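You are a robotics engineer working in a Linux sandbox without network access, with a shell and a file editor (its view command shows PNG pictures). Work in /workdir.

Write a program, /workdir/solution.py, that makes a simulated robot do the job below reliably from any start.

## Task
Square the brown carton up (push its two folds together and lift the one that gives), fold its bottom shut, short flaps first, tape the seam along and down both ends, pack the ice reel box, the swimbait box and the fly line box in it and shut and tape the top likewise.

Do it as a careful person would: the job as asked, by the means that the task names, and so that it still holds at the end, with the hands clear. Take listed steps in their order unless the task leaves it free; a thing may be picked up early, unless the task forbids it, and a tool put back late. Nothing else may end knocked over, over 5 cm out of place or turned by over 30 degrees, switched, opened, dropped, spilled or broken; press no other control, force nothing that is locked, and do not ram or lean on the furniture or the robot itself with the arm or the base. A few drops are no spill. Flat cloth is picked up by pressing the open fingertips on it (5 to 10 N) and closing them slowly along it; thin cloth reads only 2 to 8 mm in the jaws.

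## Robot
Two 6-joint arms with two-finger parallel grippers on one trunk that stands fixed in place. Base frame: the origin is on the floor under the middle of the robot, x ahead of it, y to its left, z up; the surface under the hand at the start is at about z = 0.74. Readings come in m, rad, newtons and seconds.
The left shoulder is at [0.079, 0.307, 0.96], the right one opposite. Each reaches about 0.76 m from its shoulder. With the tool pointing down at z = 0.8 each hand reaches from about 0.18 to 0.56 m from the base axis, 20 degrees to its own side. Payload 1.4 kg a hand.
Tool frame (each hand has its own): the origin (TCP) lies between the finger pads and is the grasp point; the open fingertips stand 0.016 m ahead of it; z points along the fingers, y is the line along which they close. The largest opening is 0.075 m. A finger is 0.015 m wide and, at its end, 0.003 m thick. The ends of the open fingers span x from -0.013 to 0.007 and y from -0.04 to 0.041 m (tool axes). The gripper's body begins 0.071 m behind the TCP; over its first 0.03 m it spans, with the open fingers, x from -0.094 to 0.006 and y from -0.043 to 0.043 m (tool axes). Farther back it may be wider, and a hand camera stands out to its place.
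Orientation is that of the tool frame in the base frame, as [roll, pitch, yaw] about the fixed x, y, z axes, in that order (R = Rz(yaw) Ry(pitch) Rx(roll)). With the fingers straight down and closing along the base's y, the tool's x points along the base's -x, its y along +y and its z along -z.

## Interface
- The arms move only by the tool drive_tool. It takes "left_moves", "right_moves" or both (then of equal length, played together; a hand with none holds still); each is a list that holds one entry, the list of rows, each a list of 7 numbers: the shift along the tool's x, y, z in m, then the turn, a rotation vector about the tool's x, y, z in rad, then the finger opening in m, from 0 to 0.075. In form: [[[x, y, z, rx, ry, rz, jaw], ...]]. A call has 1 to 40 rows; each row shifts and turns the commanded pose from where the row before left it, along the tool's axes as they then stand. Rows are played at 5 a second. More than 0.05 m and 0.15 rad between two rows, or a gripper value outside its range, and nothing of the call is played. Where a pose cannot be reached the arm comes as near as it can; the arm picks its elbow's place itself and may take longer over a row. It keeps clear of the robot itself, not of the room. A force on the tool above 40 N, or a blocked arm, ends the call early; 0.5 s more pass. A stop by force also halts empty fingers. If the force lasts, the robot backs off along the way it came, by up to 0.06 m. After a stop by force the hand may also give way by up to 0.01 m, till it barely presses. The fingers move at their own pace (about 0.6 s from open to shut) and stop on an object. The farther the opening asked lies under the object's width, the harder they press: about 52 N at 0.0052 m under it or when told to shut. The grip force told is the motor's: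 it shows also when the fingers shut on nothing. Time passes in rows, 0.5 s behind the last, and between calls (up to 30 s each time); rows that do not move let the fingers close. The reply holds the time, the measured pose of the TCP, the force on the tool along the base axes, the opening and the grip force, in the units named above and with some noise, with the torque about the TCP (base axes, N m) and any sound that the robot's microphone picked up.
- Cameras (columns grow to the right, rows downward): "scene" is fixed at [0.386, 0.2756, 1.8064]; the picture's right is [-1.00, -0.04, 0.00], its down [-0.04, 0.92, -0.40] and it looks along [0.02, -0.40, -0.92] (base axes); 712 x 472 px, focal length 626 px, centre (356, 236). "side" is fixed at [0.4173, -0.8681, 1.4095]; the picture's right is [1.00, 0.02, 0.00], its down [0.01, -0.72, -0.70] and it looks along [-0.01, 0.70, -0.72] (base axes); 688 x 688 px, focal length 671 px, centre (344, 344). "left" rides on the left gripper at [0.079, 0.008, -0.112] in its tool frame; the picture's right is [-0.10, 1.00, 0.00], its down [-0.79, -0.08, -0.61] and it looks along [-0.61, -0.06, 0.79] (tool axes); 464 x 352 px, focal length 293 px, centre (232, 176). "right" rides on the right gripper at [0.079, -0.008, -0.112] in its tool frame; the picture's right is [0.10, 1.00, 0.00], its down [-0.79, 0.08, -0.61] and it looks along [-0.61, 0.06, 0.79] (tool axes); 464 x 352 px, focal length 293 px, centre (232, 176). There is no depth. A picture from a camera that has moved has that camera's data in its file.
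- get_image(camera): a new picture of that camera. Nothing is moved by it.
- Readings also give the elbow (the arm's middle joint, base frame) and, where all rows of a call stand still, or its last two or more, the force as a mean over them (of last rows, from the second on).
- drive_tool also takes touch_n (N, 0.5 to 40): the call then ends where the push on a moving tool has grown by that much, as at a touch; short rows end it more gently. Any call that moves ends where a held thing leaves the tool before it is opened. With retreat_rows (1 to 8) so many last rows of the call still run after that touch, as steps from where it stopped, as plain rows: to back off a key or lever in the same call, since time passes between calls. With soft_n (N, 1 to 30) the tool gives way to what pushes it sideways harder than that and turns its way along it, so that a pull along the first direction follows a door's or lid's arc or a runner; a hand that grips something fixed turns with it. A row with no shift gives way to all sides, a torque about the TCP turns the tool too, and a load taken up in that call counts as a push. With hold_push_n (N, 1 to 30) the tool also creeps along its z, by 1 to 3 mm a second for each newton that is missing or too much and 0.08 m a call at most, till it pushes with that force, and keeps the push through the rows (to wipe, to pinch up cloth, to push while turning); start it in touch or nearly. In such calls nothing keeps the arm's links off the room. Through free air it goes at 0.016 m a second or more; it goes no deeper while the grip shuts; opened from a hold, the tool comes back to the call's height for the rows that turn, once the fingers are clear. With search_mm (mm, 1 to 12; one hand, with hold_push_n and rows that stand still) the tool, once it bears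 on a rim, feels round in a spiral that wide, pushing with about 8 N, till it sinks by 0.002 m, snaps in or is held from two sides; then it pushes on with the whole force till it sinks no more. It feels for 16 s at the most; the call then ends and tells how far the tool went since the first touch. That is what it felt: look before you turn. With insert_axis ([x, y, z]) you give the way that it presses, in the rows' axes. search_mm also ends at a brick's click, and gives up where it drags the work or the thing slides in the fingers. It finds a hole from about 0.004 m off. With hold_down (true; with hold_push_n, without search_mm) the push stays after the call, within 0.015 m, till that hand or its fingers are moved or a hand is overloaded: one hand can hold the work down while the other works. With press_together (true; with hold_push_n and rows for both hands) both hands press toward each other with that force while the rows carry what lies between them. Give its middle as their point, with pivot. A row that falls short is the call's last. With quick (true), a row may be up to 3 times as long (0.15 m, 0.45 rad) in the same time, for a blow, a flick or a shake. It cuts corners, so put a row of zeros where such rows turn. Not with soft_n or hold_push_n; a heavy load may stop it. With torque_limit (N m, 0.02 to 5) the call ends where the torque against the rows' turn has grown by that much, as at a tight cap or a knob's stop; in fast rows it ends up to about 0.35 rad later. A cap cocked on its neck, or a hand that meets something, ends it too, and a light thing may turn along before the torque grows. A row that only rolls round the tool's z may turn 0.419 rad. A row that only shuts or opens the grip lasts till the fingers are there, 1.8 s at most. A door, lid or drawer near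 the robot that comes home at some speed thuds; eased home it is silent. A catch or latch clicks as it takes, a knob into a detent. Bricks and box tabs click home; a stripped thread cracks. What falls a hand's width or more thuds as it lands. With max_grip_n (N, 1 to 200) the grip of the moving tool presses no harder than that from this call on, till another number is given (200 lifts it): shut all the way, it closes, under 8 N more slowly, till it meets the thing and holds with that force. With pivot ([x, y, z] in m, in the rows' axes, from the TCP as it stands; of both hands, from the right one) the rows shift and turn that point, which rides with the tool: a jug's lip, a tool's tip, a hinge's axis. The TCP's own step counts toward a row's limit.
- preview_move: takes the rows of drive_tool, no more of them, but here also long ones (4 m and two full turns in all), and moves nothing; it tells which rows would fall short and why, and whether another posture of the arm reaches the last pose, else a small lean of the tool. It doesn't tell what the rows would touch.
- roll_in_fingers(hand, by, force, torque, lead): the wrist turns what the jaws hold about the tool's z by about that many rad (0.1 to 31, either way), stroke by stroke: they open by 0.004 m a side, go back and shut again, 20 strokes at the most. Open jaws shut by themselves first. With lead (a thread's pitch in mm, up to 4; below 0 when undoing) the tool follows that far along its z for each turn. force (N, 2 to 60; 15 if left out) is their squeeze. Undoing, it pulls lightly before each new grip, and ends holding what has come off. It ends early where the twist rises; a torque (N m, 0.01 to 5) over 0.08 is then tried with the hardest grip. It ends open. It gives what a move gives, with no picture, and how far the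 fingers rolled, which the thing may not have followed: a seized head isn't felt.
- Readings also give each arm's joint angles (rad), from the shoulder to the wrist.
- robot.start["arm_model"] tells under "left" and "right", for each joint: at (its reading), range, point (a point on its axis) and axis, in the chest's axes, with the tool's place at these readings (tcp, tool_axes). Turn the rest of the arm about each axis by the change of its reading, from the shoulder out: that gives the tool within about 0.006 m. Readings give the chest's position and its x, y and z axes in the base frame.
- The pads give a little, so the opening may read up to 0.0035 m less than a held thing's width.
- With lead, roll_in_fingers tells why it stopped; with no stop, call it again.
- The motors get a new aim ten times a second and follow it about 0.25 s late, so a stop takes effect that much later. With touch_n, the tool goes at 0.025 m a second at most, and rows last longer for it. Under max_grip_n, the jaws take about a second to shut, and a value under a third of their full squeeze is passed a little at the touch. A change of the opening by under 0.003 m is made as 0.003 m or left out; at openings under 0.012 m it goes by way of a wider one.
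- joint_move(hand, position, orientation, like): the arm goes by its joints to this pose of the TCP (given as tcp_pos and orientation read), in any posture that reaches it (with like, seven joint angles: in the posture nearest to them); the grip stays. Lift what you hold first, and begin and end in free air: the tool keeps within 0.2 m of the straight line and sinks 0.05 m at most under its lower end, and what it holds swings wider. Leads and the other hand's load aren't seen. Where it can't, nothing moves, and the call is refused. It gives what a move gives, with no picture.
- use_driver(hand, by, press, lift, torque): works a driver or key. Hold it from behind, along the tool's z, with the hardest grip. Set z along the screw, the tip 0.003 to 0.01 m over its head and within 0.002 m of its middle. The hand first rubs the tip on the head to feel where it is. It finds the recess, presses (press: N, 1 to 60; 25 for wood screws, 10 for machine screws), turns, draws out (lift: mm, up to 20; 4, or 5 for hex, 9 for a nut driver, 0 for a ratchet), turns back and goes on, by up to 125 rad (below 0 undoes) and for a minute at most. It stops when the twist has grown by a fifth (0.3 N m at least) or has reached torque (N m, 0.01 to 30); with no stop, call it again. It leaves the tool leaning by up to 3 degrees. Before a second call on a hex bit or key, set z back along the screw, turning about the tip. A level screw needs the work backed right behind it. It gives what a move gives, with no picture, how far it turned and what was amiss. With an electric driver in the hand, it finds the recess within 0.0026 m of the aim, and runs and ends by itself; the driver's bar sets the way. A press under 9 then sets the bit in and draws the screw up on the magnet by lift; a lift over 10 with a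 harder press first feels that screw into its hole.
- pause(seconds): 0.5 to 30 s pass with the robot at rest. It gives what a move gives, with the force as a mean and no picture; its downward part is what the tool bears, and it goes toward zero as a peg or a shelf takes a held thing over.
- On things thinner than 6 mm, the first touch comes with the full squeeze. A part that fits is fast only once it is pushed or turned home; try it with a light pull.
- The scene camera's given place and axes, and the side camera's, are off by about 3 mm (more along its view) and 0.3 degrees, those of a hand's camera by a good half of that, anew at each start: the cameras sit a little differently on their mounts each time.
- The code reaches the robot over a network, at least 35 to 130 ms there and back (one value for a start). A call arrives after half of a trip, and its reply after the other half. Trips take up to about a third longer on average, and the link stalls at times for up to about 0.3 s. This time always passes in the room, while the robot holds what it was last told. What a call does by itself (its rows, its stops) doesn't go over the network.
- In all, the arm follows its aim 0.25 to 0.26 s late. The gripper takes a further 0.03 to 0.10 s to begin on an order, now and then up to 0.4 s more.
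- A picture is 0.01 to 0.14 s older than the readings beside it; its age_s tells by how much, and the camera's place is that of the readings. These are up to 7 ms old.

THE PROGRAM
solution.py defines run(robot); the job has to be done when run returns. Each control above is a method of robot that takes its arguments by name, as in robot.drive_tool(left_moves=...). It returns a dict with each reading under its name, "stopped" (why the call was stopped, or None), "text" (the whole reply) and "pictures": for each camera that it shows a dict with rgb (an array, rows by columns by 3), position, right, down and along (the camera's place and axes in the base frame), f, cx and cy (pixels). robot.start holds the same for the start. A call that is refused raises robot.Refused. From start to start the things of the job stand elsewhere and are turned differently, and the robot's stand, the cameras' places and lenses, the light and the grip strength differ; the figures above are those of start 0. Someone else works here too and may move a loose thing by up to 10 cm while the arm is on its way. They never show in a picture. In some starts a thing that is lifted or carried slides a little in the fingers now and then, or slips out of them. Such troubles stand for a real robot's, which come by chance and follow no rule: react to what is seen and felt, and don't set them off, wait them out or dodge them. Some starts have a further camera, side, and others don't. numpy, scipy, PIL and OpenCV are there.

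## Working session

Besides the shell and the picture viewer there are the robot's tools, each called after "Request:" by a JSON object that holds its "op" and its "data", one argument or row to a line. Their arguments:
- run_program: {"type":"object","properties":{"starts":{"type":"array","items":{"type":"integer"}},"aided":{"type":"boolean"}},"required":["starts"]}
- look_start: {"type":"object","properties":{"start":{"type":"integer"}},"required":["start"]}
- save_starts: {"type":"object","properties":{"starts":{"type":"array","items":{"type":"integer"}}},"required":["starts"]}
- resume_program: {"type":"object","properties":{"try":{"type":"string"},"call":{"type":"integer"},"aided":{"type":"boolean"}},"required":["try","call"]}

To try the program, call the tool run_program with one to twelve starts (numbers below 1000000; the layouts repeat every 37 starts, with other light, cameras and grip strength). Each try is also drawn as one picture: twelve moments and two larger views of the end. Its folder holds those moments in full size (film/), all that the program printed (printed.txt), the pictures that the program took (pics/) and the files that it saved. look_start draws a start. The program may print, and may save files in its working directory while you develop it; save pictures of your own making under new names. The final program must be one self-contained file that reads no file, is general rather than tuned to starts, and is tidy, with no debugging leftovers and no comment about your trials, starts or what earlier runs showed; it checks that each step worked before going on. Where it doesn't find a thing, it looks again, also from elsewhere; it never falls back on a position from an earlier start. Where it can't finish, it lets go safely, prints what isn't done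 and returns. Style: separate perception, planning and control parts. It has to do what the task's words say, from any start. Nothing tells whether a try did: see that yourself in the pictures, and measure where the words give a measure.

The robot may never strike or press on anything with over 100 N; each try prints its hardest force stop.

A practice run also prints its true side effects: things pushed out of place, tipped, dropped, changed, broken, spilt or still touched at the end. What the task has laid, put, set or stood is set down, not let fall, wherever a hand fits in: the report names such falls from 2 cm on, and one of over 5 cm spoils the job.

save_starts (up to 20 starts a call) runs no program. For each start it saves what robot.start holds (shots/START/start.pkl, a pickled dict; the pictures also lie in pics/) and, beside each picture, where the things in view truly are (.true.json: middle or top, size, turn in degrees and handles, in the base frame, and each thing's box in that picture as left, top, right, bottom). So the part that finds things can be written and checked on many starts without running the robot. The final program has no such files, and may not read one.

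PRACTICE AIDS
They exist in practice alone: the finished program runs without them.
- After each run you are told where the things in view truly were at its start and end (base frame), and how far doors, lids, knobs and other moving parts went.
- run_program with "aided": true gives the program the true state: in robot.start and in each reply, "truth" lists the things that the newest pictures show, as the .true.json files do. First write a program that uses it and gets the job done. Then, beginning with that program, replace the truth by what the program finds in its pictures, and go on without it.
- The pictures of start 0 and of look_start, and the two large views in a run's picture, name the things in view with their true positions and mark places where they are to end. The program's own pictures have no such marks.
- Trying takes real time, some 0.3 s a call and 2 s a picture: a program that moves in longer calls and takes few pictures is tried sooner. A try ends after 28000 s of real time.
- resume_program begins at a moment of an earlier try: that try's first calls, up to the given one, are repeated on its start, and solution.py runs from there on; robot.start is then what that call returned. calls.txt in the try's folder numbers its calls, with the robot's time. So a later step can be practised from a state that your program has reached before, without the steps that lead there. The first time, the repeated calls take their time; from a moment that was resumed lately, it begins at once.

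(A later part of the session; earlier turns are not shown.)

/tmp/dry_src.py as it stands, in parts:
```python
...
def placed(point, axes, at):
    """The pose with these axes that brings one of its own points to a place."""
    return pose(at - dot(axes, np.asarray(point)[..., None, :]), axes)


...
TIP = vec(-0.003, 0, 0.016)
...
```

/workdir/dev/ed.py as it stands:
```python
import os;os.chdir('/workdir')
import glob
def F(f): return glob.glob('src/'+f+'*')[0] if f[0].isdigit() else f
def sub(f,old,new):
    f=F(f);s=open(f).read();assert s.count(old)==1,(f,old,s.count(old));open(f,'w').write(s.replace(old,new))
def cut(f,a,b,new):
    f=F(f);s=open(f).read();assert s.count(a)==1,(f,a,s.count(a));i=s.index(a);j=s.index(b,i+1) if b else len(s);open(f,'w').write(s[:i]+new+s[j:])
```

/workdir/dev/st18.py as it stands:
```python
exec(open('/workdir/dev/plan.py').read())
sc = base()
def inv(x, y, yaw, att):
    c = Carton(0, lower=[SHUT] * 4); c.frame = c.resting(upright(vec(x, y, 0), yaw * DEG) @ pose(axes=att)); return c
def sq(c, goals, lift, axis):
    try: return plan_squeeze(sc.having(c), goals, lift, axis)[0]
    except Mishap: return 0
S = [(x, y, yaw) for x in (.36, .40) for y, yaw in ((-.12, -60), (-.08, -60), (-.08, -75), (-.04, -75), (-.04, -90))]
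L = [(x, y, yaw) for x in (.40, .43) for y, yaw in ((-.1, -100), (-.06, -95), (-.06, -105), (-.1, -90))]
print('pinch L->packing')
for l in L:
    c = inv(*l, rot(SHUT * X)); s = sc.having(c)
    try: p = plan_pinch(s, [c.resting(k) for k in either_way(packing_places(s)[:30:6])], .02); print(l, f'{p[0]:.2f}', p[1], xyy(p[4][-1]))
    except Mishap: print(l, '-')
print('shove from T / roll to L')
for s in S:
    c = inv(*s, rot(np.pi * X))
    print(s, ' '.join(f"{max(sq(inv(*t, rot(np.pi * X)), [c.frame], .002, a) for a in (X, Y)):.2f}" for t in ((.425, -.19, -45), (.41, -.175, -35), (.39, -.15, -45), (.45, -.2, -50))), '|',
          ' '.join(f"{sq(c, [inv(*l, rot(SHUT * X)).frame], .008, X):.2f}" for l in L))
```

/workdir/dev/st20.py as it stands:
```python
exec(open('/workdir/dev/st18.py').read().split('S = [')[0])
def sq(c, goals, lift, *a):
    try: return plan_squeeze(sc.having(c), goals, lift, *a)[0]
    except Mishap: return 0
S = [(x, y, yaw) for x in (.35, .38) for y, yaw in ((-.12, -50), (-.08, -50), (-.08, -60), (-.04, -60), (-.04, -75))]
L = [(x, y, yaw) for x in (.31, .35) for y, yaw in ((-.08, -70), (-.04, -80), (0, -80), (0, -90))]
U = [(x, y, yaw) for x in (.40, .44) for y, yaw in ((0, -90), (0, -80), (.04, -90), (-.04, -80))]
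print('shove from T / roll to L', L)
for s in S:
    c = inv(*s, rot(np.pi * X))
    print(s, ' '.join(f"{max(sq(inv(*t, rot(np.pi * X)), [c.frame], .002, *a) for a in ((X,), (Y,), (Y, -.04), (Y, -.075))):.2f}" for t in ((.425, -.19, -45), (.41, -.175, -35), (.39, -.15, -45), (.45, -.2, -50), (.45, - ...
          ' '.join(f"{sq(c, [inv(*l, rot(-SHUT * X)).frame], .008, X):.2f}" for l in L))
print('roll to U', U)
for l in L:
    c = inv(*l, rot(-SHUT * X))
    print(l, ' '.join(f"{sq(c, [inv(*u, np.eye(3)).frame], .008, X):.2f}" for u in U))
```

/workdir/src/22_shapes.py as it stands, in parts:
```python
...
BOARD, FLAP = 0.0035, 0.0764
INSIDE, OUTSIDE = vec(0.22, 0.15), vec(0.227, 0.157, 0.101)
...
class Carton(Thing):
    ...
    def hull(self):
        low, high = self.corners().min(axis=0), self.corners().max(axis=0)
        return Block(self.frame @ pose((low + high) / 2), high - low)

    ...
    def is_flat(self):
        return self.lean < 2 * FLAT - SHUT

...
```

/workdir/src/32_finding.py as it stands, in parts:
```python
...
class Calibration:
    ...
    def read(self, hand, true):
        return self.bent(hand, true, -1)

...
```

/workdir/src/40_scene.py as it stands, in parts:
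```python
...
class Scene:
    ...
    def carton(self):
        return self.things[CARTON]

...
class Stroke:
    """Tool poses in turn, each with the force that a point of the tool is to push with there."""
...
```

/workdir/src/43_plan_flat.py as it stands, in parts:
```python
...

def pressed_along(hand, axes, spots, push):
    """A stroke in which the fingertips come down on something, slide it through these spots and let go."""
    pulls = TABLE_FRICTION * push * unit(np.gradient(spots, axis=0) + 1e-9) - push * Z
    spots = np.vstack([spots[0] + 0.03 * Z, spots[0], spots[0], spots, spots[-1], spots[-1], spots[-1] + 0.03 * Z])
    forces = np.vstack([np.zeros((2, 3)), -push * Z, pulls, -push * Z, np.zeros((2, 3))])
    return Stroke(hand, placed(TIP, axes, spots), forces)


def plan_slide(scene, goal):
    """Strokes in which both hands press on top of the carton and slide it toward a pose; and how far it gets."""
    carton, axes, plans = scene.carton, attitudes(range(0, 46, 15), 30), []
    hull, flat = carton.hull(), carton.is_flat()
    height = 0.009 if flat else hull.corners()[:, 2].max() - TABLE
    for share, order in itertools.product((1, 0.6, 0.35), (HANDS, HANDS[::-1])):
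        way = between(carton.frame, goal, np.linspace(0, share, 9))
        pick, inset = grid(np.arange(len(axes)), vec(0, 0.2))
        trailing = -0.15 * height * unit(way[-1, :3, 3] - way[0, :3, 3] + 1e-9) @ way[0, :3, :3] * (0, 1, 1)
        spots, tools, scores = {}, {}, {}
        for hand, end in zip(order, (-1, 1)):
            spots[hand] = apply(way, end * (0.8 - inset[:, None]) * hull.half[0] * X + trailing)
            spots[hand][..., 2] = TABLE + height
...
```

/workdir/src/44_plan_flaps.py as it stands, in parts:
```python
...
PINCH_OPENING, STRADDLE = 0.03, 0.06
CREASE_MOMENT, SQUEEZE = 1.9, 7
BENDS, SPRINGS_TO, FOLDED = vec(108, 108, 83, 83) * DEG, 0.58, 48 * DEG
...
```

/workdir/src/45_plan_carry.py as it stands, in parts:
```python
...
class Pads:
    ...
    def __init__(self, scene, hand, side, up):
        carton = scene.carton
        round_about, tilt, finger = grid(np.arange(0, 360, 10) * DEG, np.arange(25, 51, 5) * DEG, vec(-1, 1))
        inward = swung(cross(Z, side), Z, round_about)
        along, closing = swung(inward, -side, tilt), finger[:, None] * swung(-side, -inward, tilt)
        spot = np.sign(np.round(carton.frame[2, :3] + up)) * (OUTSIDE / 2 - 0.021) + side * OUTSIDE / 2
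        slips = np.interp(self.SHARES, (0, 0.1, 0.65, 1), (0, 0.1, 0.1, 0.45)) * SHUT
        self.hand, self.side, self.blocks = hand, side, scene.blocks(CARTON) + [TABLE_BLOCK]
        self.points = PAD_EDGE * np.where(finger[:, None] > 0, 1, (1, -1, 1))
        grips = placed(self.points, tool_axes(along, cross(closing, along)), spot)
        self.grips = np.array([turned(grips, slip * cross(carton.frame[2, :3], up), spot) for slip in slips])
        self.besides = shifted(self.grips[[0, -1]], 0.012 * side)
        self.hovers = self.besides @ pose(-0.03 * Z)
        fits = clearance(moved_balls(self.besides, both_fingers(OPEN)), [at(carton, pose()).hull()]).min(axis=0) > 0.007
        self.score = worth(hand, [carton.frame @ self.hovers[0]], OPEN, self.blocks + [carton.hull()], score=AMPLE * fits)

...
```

```bash
cd /workdir
python3 - <<'EOF'
exec(open('/workdir/dev/ed.py').read())
sub('45','''        spot = np.sign(np.round(carton.frame[2, :3] + up)) * (OUTSIDE / 2 - 0.021) + side * OUTSIDE / 2
''','''        spot = side * OUTSIDE / 2 + np.clip(np.round(carton.frame[2, :3] + up), 0.021 - OUTSIDE / 2, (0, 0.0575, 0.068))
''')
sub('44','CREASE_MOMENT, SQUEEZE = 1.9, 7','CREASE_MOMENT, SQUEEZE = 1.9, 5')
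sub('43','''    return Stroke(hand, placed(TIP, axes, spots), forces)
''','''    return Stroke(hand, placed(lowest_tip(axes), axes, spots), forces)
''')
sub('43','''def pressed_along''','''def lowest_tip(axes):
    return TIP - np.clip(5 * axes[..., 2, :], -1, 1) * (0.008, 0.002, 0)


def pressed_along''')
sub('43','''    hull, flat = carton.hull(), carton.is_flat()
''','''    axes, hull, flat = axes[np.abs(axes[:, 2, 0]) < 0.45], carton.hull(), carton.is_flat()
''')
EOF
python3 dev/st20.py 2>&1 | tail -9; sed -i 's/plan_squeeze(sc.having(c), goals, lift, \*a)/plan_squeeze(sc.having(c), goals)/; s/^for s in S:/for s in S[:0]:/; s/^U = .*/U = [(x, y, yaw) for x in (.36, .40, .44) for y, yaw in ((0, -90), (0, -75), (.04, -90), (.04, -70))]/' dev/st20.py; python3 dev/st20.py | tail -9; cat src/46_plan_items.py | sed -n 5,200p
```

```text
    print(s, ' '.join(f"{max(sq(inv(*t, rot(np.pi * X)), [c.frame], .002, *a) for a in ((X,), (Y,), (Y, -.04), (Y, -.075))):.2f}" for t in ((.425, -.19, -45), (.41, -.175, -35), (.39, -.15, -45), (.45, -.2, -50), (.45, -.22, -55))), '|',
                         ~~~^^^^^^^^^^^^^^^^^^^^^^^^^^^^^^^^^^^^^^^^^^^^^^^^^^^^^^^^^^^^^^^^^^^^^^^^^^^^^^^^^^^^^^^^^^^^^^^
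  File "/workdir/dev/st20.py", line 11, in <genexpr>
    print(s, ' '.join(f"{max(sq(inv(*t, rot(np.pi * X)), [c.frame], .002, *a) for a in ((X,), (Y,), (Y, -.04), (Y, -.075))):.2f}" for t in ((.425, -.19, -45), (.41, -.175, -35), (.39, -.15, -45), (.45, -.2, -50), (.45, -.22, -55))), '|',
                             ~~^^^^^^^^^^^^^^^^^^^^^^^^^^^^^^^^^^^^^^^^^^^^^^
  File "/workdir/dev/st20.py", line 3, in sq
    try: return plan_squeeze(sc.having(c), goals, lift, *a)[0]
                ~~~~~~~~~~~~^^^^^^^^^^^^^^^^^^^^^^^^^^^^^^^
TypeError: plan_squeeze() takes 2 positional arguments but 4 were given
roll to U [(0.36, 0, -90), (0.36, 0, -75), (0.36, 0.04, -90), (0.36, 0.04, -70), (0.4, 0, -90), (0.4, 0, -75), (0.4, 0.04, -90), (0.4, 0.04, -70), (0.44, 0, -90), (0.44, 0, -75), (0.44, 0.04, -90), (0.44, 0.04, -70)]
(0.31, -0.08, -70) 0.08 0.08 0.00 0.09 0.13 0.16 0.13 0.10 0.19 0.12 0.23 0.00
(0.31, -0.04, -80) 0.08 0.09 0.00 0.09 0.19 0.16 0.19 0.10 0.27 0.12 0.28 0.00
(0.31, 0, -80) 0.19 0.09 0.00 0.09 0.19 0.16 0.19 0.10 0.27 0.12 0.29 0.00
(0.31, 0, -90) 0.20 0.09 0.00 0.09 0.27 0.16 0.27 0.10 0.32 0.12 0.32 0.00
(0.35, -0.08, -70) 0.00 0.08 0.00 0.08 0.00 0.16 0.00 0.10 0.19 0.12 0.23 0.00
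(0.35, -0.04, -80) 0.08 0.09 0.00 0.09 0.19 0.16 0.19 0.10 0.23 0.12 0.23 0.00
(0.35, 0, -80) 0.08 0.09 0.00 0.09 0.19 0.16 0.19 0.10 0.26 0.12 0.26 0.00
(0.35, 0, -90) 0.20 0.09 0.00 0.09 0.27 0.16 0.27 0.10 0.28 0.12 0.28 0.00
HOVER = 0.055
FLOOR = -0.045
WORK_AREA = Block(pose((0.36, -0.18, TABLE)), (0.44, 0.66, 0.2))
# The ends of the carton stay free, so that the short flaps can be creased deep into it.
PACKING = {"ice reel box": upright(vec(0, 0.031, FLOOR), 0),
           "fly line box": upright(vec(0, -0.032, FLOOR), 0),
           "swimbait box": upright(vec(0, 0, FLOOR + 0.039), SHUT)}


def width_in(box, grip):
    return 2 * np.abs(grip[:3, 1]) @ box.solids[0].half


def box_grips(box):
    """Tool poses in a box's frame that take it by two upright faces, and how much speaks against each."""
    half, up = box.solids[0].half, np.rint(box.frame[2, :3])
    tilt, camera, along = grid(np.arange(-60, 61, 5) * DEG, vec(-1, 1), vec(-0.6, -0.3, 0, 0.3, 0.6))
    grips, costs = [], []
    for closing in np.eye(3):
        if closing @ up == 0 and closing @ half < 0.03:
            length = cross(up, closing)
            axes = tool_axes(swung(-up, length, tilt), camera[:, None] * swung(length, up, tilt))
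            spots = along[:, None] * length * half + (np.abs(up) @ half - 0.023) * up
            grips.append(placed(TIP, axes, spots))
            costs.append(0.12 * np.abs(along) + 0.03 * np.abs(tilt))
    return np.concatenate(grips), np.concatenate(costs)


def picks(scene, name, hand):
    """The grips with which a hand can take a box where it lies, and their worth."""
    box = scene.things[name]
    grips, costs = box_grips(box)
    tools = box.frame @ grips
    score = worth(hand, [tools, shifted(tools, HOVER * Z)], OPEN, scene.blocks(name), slack=0.004)
    palms = arm_balls(hand, tools, OPEN)[:, PALM]
    score = np.minimum(score, PER_METRE * clearance(palms, [TABLE_BLOCK] + box.blocks()))
    keep = (score > LEAST) & (clearance(arm_balls(hand, tools, OPEN), [TABLE_BLOCK]) > 0.002)
    return grips[keep], score[keep], costs[keep]


def parking_spots(scene, name, keep_free):
    """Poses for a box in easy reach of the left hand, away from other things and from some blocks."""
    box = scene.things[name]
    frames = scattered(box.frame, spots_in((0.24, 0.56), (0.1, 0.45), 0.025), np.arange(0, 360, 30) * DEG)
    rim = apply(frames, box.solids[0].rim(0, 0.03))
    points = with_radii(rim, np.zeros(rim.shape[1]))
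    room = np.min([clearance(points, scene.blocks(name)) - 0.03, clearance(points, keep_free),
                   scene.inland(rim).min(axis=1) - 0.015], axis=0)
    reach = np.linalg.norm(frames[:, :2, 3] - ARM_BASE["left"][:2], axis=1)
    score = 2 * np.minimum(room, 0.02) - np.maximum(np.abs(reach - 0.33) - 0.07, 0) - 0.15 * gap(frames, box.frame)[0]
    order = np.argsort(-score)
    return frames[order[room[order] > 0][:72]]


def plan_transfer(scene, name, goals):
    """A hand, its grip on a box and one of the goals, for a move across the table."""
    plans = []
    for hand in HANDS:
        grips, first, costs = picks(scene, name, hand)
        for rank, goal in enumerate(goals if len(grips) else ()):
            tools = goal @ grips
            score = worth(hand, [tools, shifted(tools, HOVER * Z)], OPEN, scene.blocks(name), score=first)
            rating = np.where(score > LEAST, 1 + np.minimum(score, 0.25) - costs - 0.0005 * rank, 0)
            plans.append((rating.max(), hand, grips[rating.argmax()], goal))
    return plans[best(vec(0, *[plan[0] for plan in plans]), "move the " + name) - 1][1:]


def plan_pull(scene, name):
    """A stroke that presses on a box which is out of a good grip's reach, and draws it nearer."""
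    box = scene.things[name]
    top = box.frame[:3, 3] * (1, 1, 2) - TABLE * Z
    hand = max(HANDS, key=lambda h: SIDE[h] * (top[1] + 0.12))
    axes = attitudes(range(0, 61, 10), 20)
    home = heading(ARM_BASE[hand] - top)
    ways = [0.12 * swung(X, Y, home + turn * DEG) for turn in (0, -20, 20, -40, 40, -60, 60)]
    rim = apply(box.frame, box.solids[0].rim(0, 0.03))
    rooms = [clearance(with_radii((rim + vec(0.3, 0.6, 1)[:, None, None] * way).reshape(-1, 3), np.zeros(3 * len(rim))),
                       scene.blocks(name)) for way in ways]
    spots = top + np.linspace(0, 1, 4)[:, None] * ways[np.argmax(np.minimum(rooms, 0.02))]
    tools = [placed(TIP, axes, spot) for spot in (spots[0] + 0.03 * Z, spots[0], spots[-1])]
    score = worth(hand, tools, 0, scene.blocks(name) + [TABLE_BLOCK]) - 0.2 * np.abs(axes[:, 2, 1])
    return pressed_along(hand, axes[best(score, "reach the " + name)], spots, 4)


def packing_way(carton, box, lean, half_turn):
    """The box's poses from over the carton down to its place; it leans so that the hand keeps off the wall."""
    spot = PACKING[box.name]
    attitude = rot(-heading(box.frame[:3, :3] @ longest_level_axis(box)) * Z) @ box.frame[:3, :3]
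    axes = rot(lean * np.sign(spot[1, 3]) * X) @ spot[:3, :3] @ rot(half_turn * np.pi * Z) @ attitude
    goal = pose(spot[:3, 3] - (box.corners() @ axes.T)[:, 2].min() * Z, axes)
    over = crease(Y)[2] + FLAP + 0.015 - spot[2, 3]
    return carton.frame @ shifted(goal, np.array([over * Z - 0.5 * spot[1, 3] * Y, 0.055 * Z, 0 * Z]))


def longest_level_axis(box):
    return X if abs(box.frame[2, 0]) < 0.7 else Y


def plan_packing(scene, name):
    """A hand, its grip on a box, and the box's way down into the carton."""
    carton, box, plans = scene.carton, scene.things[name], []
    blocks = scene.blocks(CARTON, *ITEMS) + carton.blocks()
    for hand in HANDS:
        grips, first, costs = picks(scene, name, hand)
        leans = vec(5, 8, 11) * DEG if PACKING[name][1, 3] else [0]
        for lean, half_turn in itertools.product(leans if len(grips) else (), (0, 1)):
            way = packing_way(carton, box, lean, half_turn)
            tools = np.concatenate([way, [between(way[0], way[1], 0.5)]])[:, None] @ grips
            score = worth(hand, tools, width_in(box, grips[0]) + 0.006, blocks, slack=0.004, score=first)
            rating = np.where(score > LEAST, 1 + np.minimum(score, 0.25) - 0.3 * costs - 0.3 * lean, 0)
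            plans.append((rating.max(), hand, grips[rating.argmax()], way))
    return plans[best(vec(0, *[plan[0] for plan in plans]), "pack the " + name) - 1]
```

```bash
cd /workdir; ls; wc -l src/*; cat dev/mk.sh; cat dev/wrap.py; cat dev/log.sh
```

```text
dev
exp
old
pics
runs
shots
solution.py
src
start0
v
   122 src/10_geometry.py
    88 src/20_arm.py
   198 src/22_shapes.py
   115 src/25_clearance.py
   195 src/30_vision.py
   263 src/32_finding.py
   129 src/40_scene.py
    80 src/42_plan_looks.py
   118 src/43_plan_flat.py
   147 src/44_plan_flaps.py
   101 src/45_plan_carry.py
   118 src/46_plan_items.py
    57 src/47_plan_gun.py
   121 src/48_plan_tape.py
    81 src/49_plan_places.py
   165 src/60_rig.py
   144 src/62_lookout.py
   370 src/70_job.py
  2612 total
#!/bin/bash
# mk.sh [KEY=value ...] : development build.  RESUME=runs/x/state_k.pkl STOP=n NO_SIDE=1 KEEP=1 EXTRA=file
cd /workdir; RESUME=; STOP=99; NO_SIDE=0; KEEP=0; EXTRA=; SPLIT=; for a in "$@"; do eval "$a"; done
{ cat src/*.py; echo "RESUME='/workdir/$RESUME';STOP_BEFORE=$STOP;NO_SIDE=$NO_SIDE;KEEP_VIEWS=$KEEP;SPLIT='$SPLIT'"; cat dev/wrap.py $EXTRA; } > solution.py; python3 -c "import ast;ast.parse(open('solution.py').read())"

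# ======================= development wrapper (not part of the program) =======================
import pickle, sys, types, glob, time, traceback, os, builtins
np.set_printoptions(precision=3, suppress=True, linewidth=220)
class Dev:
    truth = {}; fresh = (); calls = 0; clock = 0; log = None; job = None; nview = 0
def dlog(*a):
    print(f'[{Dev.calls} {Dev.clock:.0f}s]', *a, file=Dev.log, flush=True)
class Spy:
    def __init__(s, robot):
        s.robot = robot; s.start = robot.start; s.Refused = robot.Refused; s.note(robot.start)
        if NO_SIDE and 'side' in s.start.get('pictures', {}):
            s.start = dict(s.start); s.start['pictures'] = {k: v for k, v in s.start['pictures'].items() if k != 'side'}
    def note(s, r):
        Dev.clock = r.get('clock', Dev.clock)
        for t in r.get('truth') or []:
            n = t['name'].replace('red ', ''); o = Dev.truth.get(n)
            if o and (n in ITEMS or n == GUN) and n not in [v[0] for v in (Dev.job.rig.held.values() if Dev.job else ())] and (np.linalg.norm(np.subtract(t['centre'], o['centre'])) > .004 or abs(t['yaw'] - o['yaw']) > 3):
                dlog('   MOVED', n, o['centre'], o['yaw'], '->', t['centre'], t['yaw'], t['tilt'])
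        for t in r.get('truth') or []: Dev.truth[t['name'].replace('brown carton ', '').replace('red ', '')] = t
        Dev.fresh = [t['name'].replace('brown carton ', '').replace('red ', '') for t in r.get('truth') or []]
    def __getattr__(s, name):
        def call(**kw):
            r = getattr(s.robot, name)(**kw); Dev.calls += 1; s.note(r)
            if name != 'get_image':
                ex = [l for l in r['text'].split('\n') if l and not l.startswith(('left_', 'right_', 'clock', 'chest', 'left joints', 'right joints', 'stops so far'))]
                if ex: dlog('   !', ex)
            return r
        return call
def state():
    T = Dev.truth
    if 'brown carton' not in T: return ''
    g = lambda n: (f"{T[n]['now']:.0f}" + ('' if n in Dev.fresh else '?')) if n in T else '-'
    c = T['brown carton']
    return f"w{g('right wall')} b " + ' '.join(g(n + ' bottom flap') for n in ('left', 'right', 'front', 'back')) + ' t ' + ' '.join(g(n + ' top flap') for n in ('left', 'right', 'front', 'back')) + f" @{c['centre'][0]:.3f},{c['centre'][1]:.3f},{c['centre'][2]:.3f} y{c['yaw']:.0f} t{c['tilt']:.0f}"
def xyy(f): return f"({f[0,3]:.3f},{f[1,3]:.3f},{f[2,3]:.3f},{heading(f[:3,0])/DEG:.0f})"
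def error(thing):
    T = Dev.truth
    if thing.name not in T: return 'no truth'
    t = T[thing.name]; stale = '' if thing.name in Dev.fresh else '(stale)'
    if thing.name == CARTON:
        mine = [thing.blocks()[k].frame[:3, 3] for k in (6, 9)]
        e = min((m - t['centre'] for m in mine), key=np.linalg.norm)
        ax = np.array(T['front bottom flap']['axis']) if 'front bottom flap' in T else swung(X, Y, t['yaw'] * DEG)
        return f"err{(1000*e).round(1)} {wrap(heading(thing.frame[:3,0])-heading(ax),np.pi)/DEG:+.1f}d lean{thing.lean/DEG:.1f} up{(thing.upper/DEG).round()} {stale} {state()}"
    return f"err{(1000*(thing.frame[:3,3]-t['centre'])).round(1)} {wrap(heading(thing.frame[:3,0])-t['yaw']*DEG,2*np.pi if thing.name==GUN else np.pi)/DEG:+.1f}d tilt{t['tilt']} {stale}"
def caller(skip=('follow', 'play', 'f', 'travel', 'look', 'rest', 'make_way')):
    f = sys._getframe(2); names = []
    while f and f.f_code.co_name in skip: names.append(f.f_code.co_name); f = f.f_back
    return f'{f.f_code.co_name}:{f.f_lineno}' + ('>travel' if 'travel' in names else '')
def patch(cls, name, after):
    old = getattr(cls, name)
    def f(s, *a, **k):
        r = old(s, *a, **k); after(s, r, *a, **k); return r
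    setattr(cls, name, f)
def true_blocks():
    out = {}
    for n, t in Dev.truth.items():
        if 'pivot' in t:
            c, a = np.array(t['centre']), unit(np.array(t['axis'], float)); o = c - t['pivot']; o = unit(o - a * (o @ a))
            short = n.split()[0] in ('left', 'right')
            size = (FLAP, (0.143 if short else 0.213), BOARD) if 'flap' in n else ((0.15, 0.0934, BOARD) if short else (0.22, 0.101, BOARD))
            out[''.join(w[0] for w in n.split()) + ('' if n in Dev.fresh else '?')] = Block(pose(c, np.column_stack([o, a, cross(o, a)])), size)
        elif n in ITEMS and t['tilt'] < 10: out[n[:3]] = Block(upright(vec(*t['centre']), t['yaw'] * DEG), ITEMS[n][1])
        elif n == GUN and t['tilt'] < 10:
            for k, b in enumerate(moved(upright(vec(*t['centre']), t['yaw'] * DEG), tape_gun().solids)): out[f'gun{min(k,2)}' + "'" * (k - 2)] = b
    out['table'] = TABLE_BLOCK
    return out
def contacts(rig, h, near=.003):
    balls = rig.balls(h); o = ''
    for n, b in true_blocks().items():
        if h in rig.held and n[:3] in rig.held[h][0]: continue
        d = b.distance(balls[:, :3]) - balls[:, 3]
        for g, sl in (('f', FINGERS), ('P', PALM), ('L', LINKS), ('H', slice(59, None))):
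            if len(d[sl]) and d[sl].min() < near: k = d[sl].argmin(); o += f" {g}{k % 15 if g == 'f' else k}:{n}{1000*d[sl].min():+.0f}"
    return o
def after_follow(s, r, paths, *a, **k):
    o = caller()
    for h in paths:
        d = inverse(s.sent[h]) @ read_pose(s.reading, h)
        o += f" | {h[0]}{s.at(h)[:3,3]} e{(1000*(read_pose(s.reading,h)[:3,3]-s.sent[h][:3,3])).round()} {np.linalg.norm(rotvec_of(d))/DEG:.1f}d F{s.force(h).round()} g{1000*s.gap(h):.0f}{contacts(s, h)}"
        if h in s.held and s.held[h][0] in Dev.fresh:
            n, g = s.held[h]; f = s.at(h) @ inverse(g); o += f" held{(1000 * (np.array(Dev.truth[n]['centre']) - f[:3, 3]) @ s.at(h)[:3, :3]).round()}"
    dlog(o, '' if 'travel' in o else state())
patch(Rig, 'follow', after_follow)
_follow = Rig.follow
def f(s, paths, *a, **k):
    who = caller().split(':')[0]; n = len(next(iter(paths.values())))
    if who not in SPLIT.split(',') or n < 4 or 'travel' in caller(): return _follow(s, paths, *a, **k)
    for i in range(0, n, 2):
        r = _follow(s, {h: p[i:i + 2] for h, p in paths.items()}, *a, **k)
        if KEEP_VIEWS:
            c = 'side' if 'side' in s.calibration.cameras else 'scene'
            cv2.imwrite(f'snap_{Dev.calls:04d}.png', np.asarray(s.robot.get_image(camera=c)['pictures'][c]['rgb'], np.uint8)[..., ::-1])
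    return r
Rig.follow = f
patch(Rig, 'set_fingers', lambda s, r, h, *a, **k: dlog('fingers', h, f"{1000*s.gap(h):.1f}mm {s.reading[h+'_gripper_force']}N"))
patch(Rig, 'pause', lambda s, r, *a: dlog('pause', a, state()))
patch(Lookout, 'locate', lambda s, r, name, views, *a: dlog('LOC', name, xyy(r.frame), [v.camera[:2] for v in views], error(r)))
patch(Lookout, 'search', lambda s, r, thing, *a: dlog('FOUND', r.name, xyy(r.frame), error(r)))
patch(Lookout, 'inspect_flaps', lambda s, r, *a: dlog('FLAPS', xyy(s.scene.carton.frame), error(s.scene.carton)))
patch(Calibration, 'fit', lambda s, r, *a: dlog('CAL', r.hits, r.shown, (s.values[:12] / DEG).round(1), error(r.thing)))
_view_init = View.__init__
def view_init(s, camera, picture, calibration, arms):
    _view_init(s, camera, picture, calibration, arms)
    s.recipe = (int(np.asarray(picture['rgb'], np.int64).sum()), {k: v for k, v in picture.items() if k != 'rgb'}, [np.float32(a) for a in arms])
View.__init__ = view_init
def keep(kind, *what):
    with open('fits.pkl', 'ab') as h: Dump(h).dump((Dev.calls, kind, dict(Dev.truth), *what))
_refined = refined
def after_load(s, g, hand, *a):
    n = s.rig.held[hand][0]; t = Dev.truth.get(n); f = s.scene.things[n].frame; o = ''
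    if t:
        o = f"err{(1000*(f[:3,3]-t['centre']) @ f[:3,:3]).round(1)}"
        if n == GUN: o += f" handle{(1000*(apply(f,HANDLE)-t['handles'][0]) @ f[:3,:3]).round(1)}"
    dlog('LOAD', n, g[:3, 3].round(4), g[:3, 2].round(3), o, '' if n in Dev.fresh else '(stale)')
patch(Lookout, 'inspect_load', after_load)
def refined(views, thing, *a):
    fit = _refined(views, thing, *a)
    if sys._getframe(1).f_code.co_name in ('glance', '<genexpr>', 'inspect_flaps', 'inspect_load') and sys._getframe(2).f_code.co_name != 'find':
        dlog('   fit', thing.name, fit.hits, fit.shown, f'{fit.share:.2f}'); keep('refined', views, thing, a, fit.thing)
    return fit
_find = find
def find(views, thing, *a):
    fit = _find(views, thing, *a); dlog('   find', thing.name, fit.hits, fit.shown, f'{fit.share:.2f}', len(views)); keep('find', views, thing, a, fit.thing); return fit
class Dump(pickle.Pickler):
    def persistent_id(s, o):
        if isinstance(o, Spy): return 'robot'
        if isinstance(o, View): return ('view', o.camera, o.frame, *o.recipe)
        if isinstance(o, (type, types.FunctionType)) and globals().get(o.__name__) is o: return o.__name__
    def reducer_override(s, o):
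        if globals().get(type(o).__name__) is type(o) and hasattr(o, '__dict__') and type(o).__module__ == Dev.__module__: return (object.__new__, (type(o),), o.__dict__)
        return NotImplemented
def dump(o, f):
    with open(f, 'wb') as h: Dump(h).dump(o)
    np.savetxt(f[:-3] + 'key', state_key(o[0].rig.reading))
def state_key(r): return vec(r['clock'] / 1000, *r['left_tcp_pos'], *r['right_tcp_pos'], *r['left_joint angles'], *r['right_joint angles'])
def undump(f, robot=None):
    class U(pickle.Unpickler):
        def persistent_load(s, p): return robot if p == 'robot' else globals()[p]
    return U(open(f, 'rb')).load()
def run(robot):
    Dev.log = open('log.txt', 'w'); spy = Spy(robot); first = 0; t0 = time.time()
    if robot.start['clock'] > 0:
        f = os.environ.get('STATE') or RESUME
        if not f.endswith('pkl'):
            f = min(glob.glob('/workdir/runs/*/state_*.key'), key=lambda p: np.abs(np.loadtxt(p) - state_key(robot.start)).sum())[:-3] + 'pkl'
            print('state', f[14:], np.abs(np.loadtxt(f[:-3] + 'key') - state_key(robot.start)).sum().round(3))
        job, first, Dev.calls, Dev.truth = undump(f, spy); job.rig.reading = robot.start if 'left_tcp_pos' in robot.start else job.rig.reading
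        Dev.fresh = (); job.rig.__dict__.setdefault('fallen', set())
    else: job = Job(spy)
    Dev.job = job
    for k, (name, step) in enumerate(job.steps()):
        if k < first: continue
        if k >= STOP_BEFORE: break
        job.rig.pause(0.5); dump((job, k, Dev.calls, Dev.truth), f'state_{k}.pkl'); dlog('=====', k, name, f'real={time.time()-t0:.0f}')
        try: step()
        except Exception:
            traceback.print_exc(file=Dev.log); print('FAILED', k, name, traceback.format_exc()[-150:]); return
    job.rig.pause(0.5); dump((job, k + (k < STOP_BEFORE), Dev.calls, Dev.truth), f'state_{k + (k < STOP_BEFORE)}.pkl')
    print(f'end call {Dev.calls} t={Dev.clock:.0f} real={time.time()-t0:.0f}', state())
_print = builtins.print
def print(*a, **k):
    _print(*a, **k)
    if 'file' not in k and Dev.log: _print('PRINT', *a, file=Dev.log, flush=True)
def revive(robot, f):
    """For experiments at any call: the job of an earlier state, with the hands where they are now."""
    Dev.log = open('log.txt', 'w'); spy = Spy(robot)
    job, _, _, truth = undump('/workdir/runs/' + f, spy); Dev.truth = {**truth, **Dev.truth}; Dev.job = job; rig = job.rig; rig.__dict__.setdefault("fallen", set())
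    rig.reading = robot.start if 'left_tcp_pos' in robot.start else spy.pause(seconds=.5)
    rig.sent = {h: read_pose(rig.reading, h) for h in HANDS}
    rig.openings = {h: 0 if rig.reading[h + '_gripper_force'] > 2 else min(rig.gap(h), OPEN) for h in HANDS}
    return job
#!/bin/bash
# log.sh RUN [from-step] [pattern] : the log without travels and fits
f=$(ls -d /workdir/runs/$1*)/log.txt
grep -vE '>travel|   fit |LOC (tape|ice|fly|swim)' $f | awk -v k="===== ${2:-}" 'index($0,k)||k=="===== "{p=1} p' | grep -E "${3:-.}" | sed -E 's/ +/ /g; s/\[ /[/g; s/ \]/]/g; s/([0-9])\.( |\])/\1\2/g; s/brown carton/C/; s/0\.([0-9]{3})/.\1/g; s/-0( |\])/0\1/g'"; s/'//g" | cut -c1-${W:-230}
```

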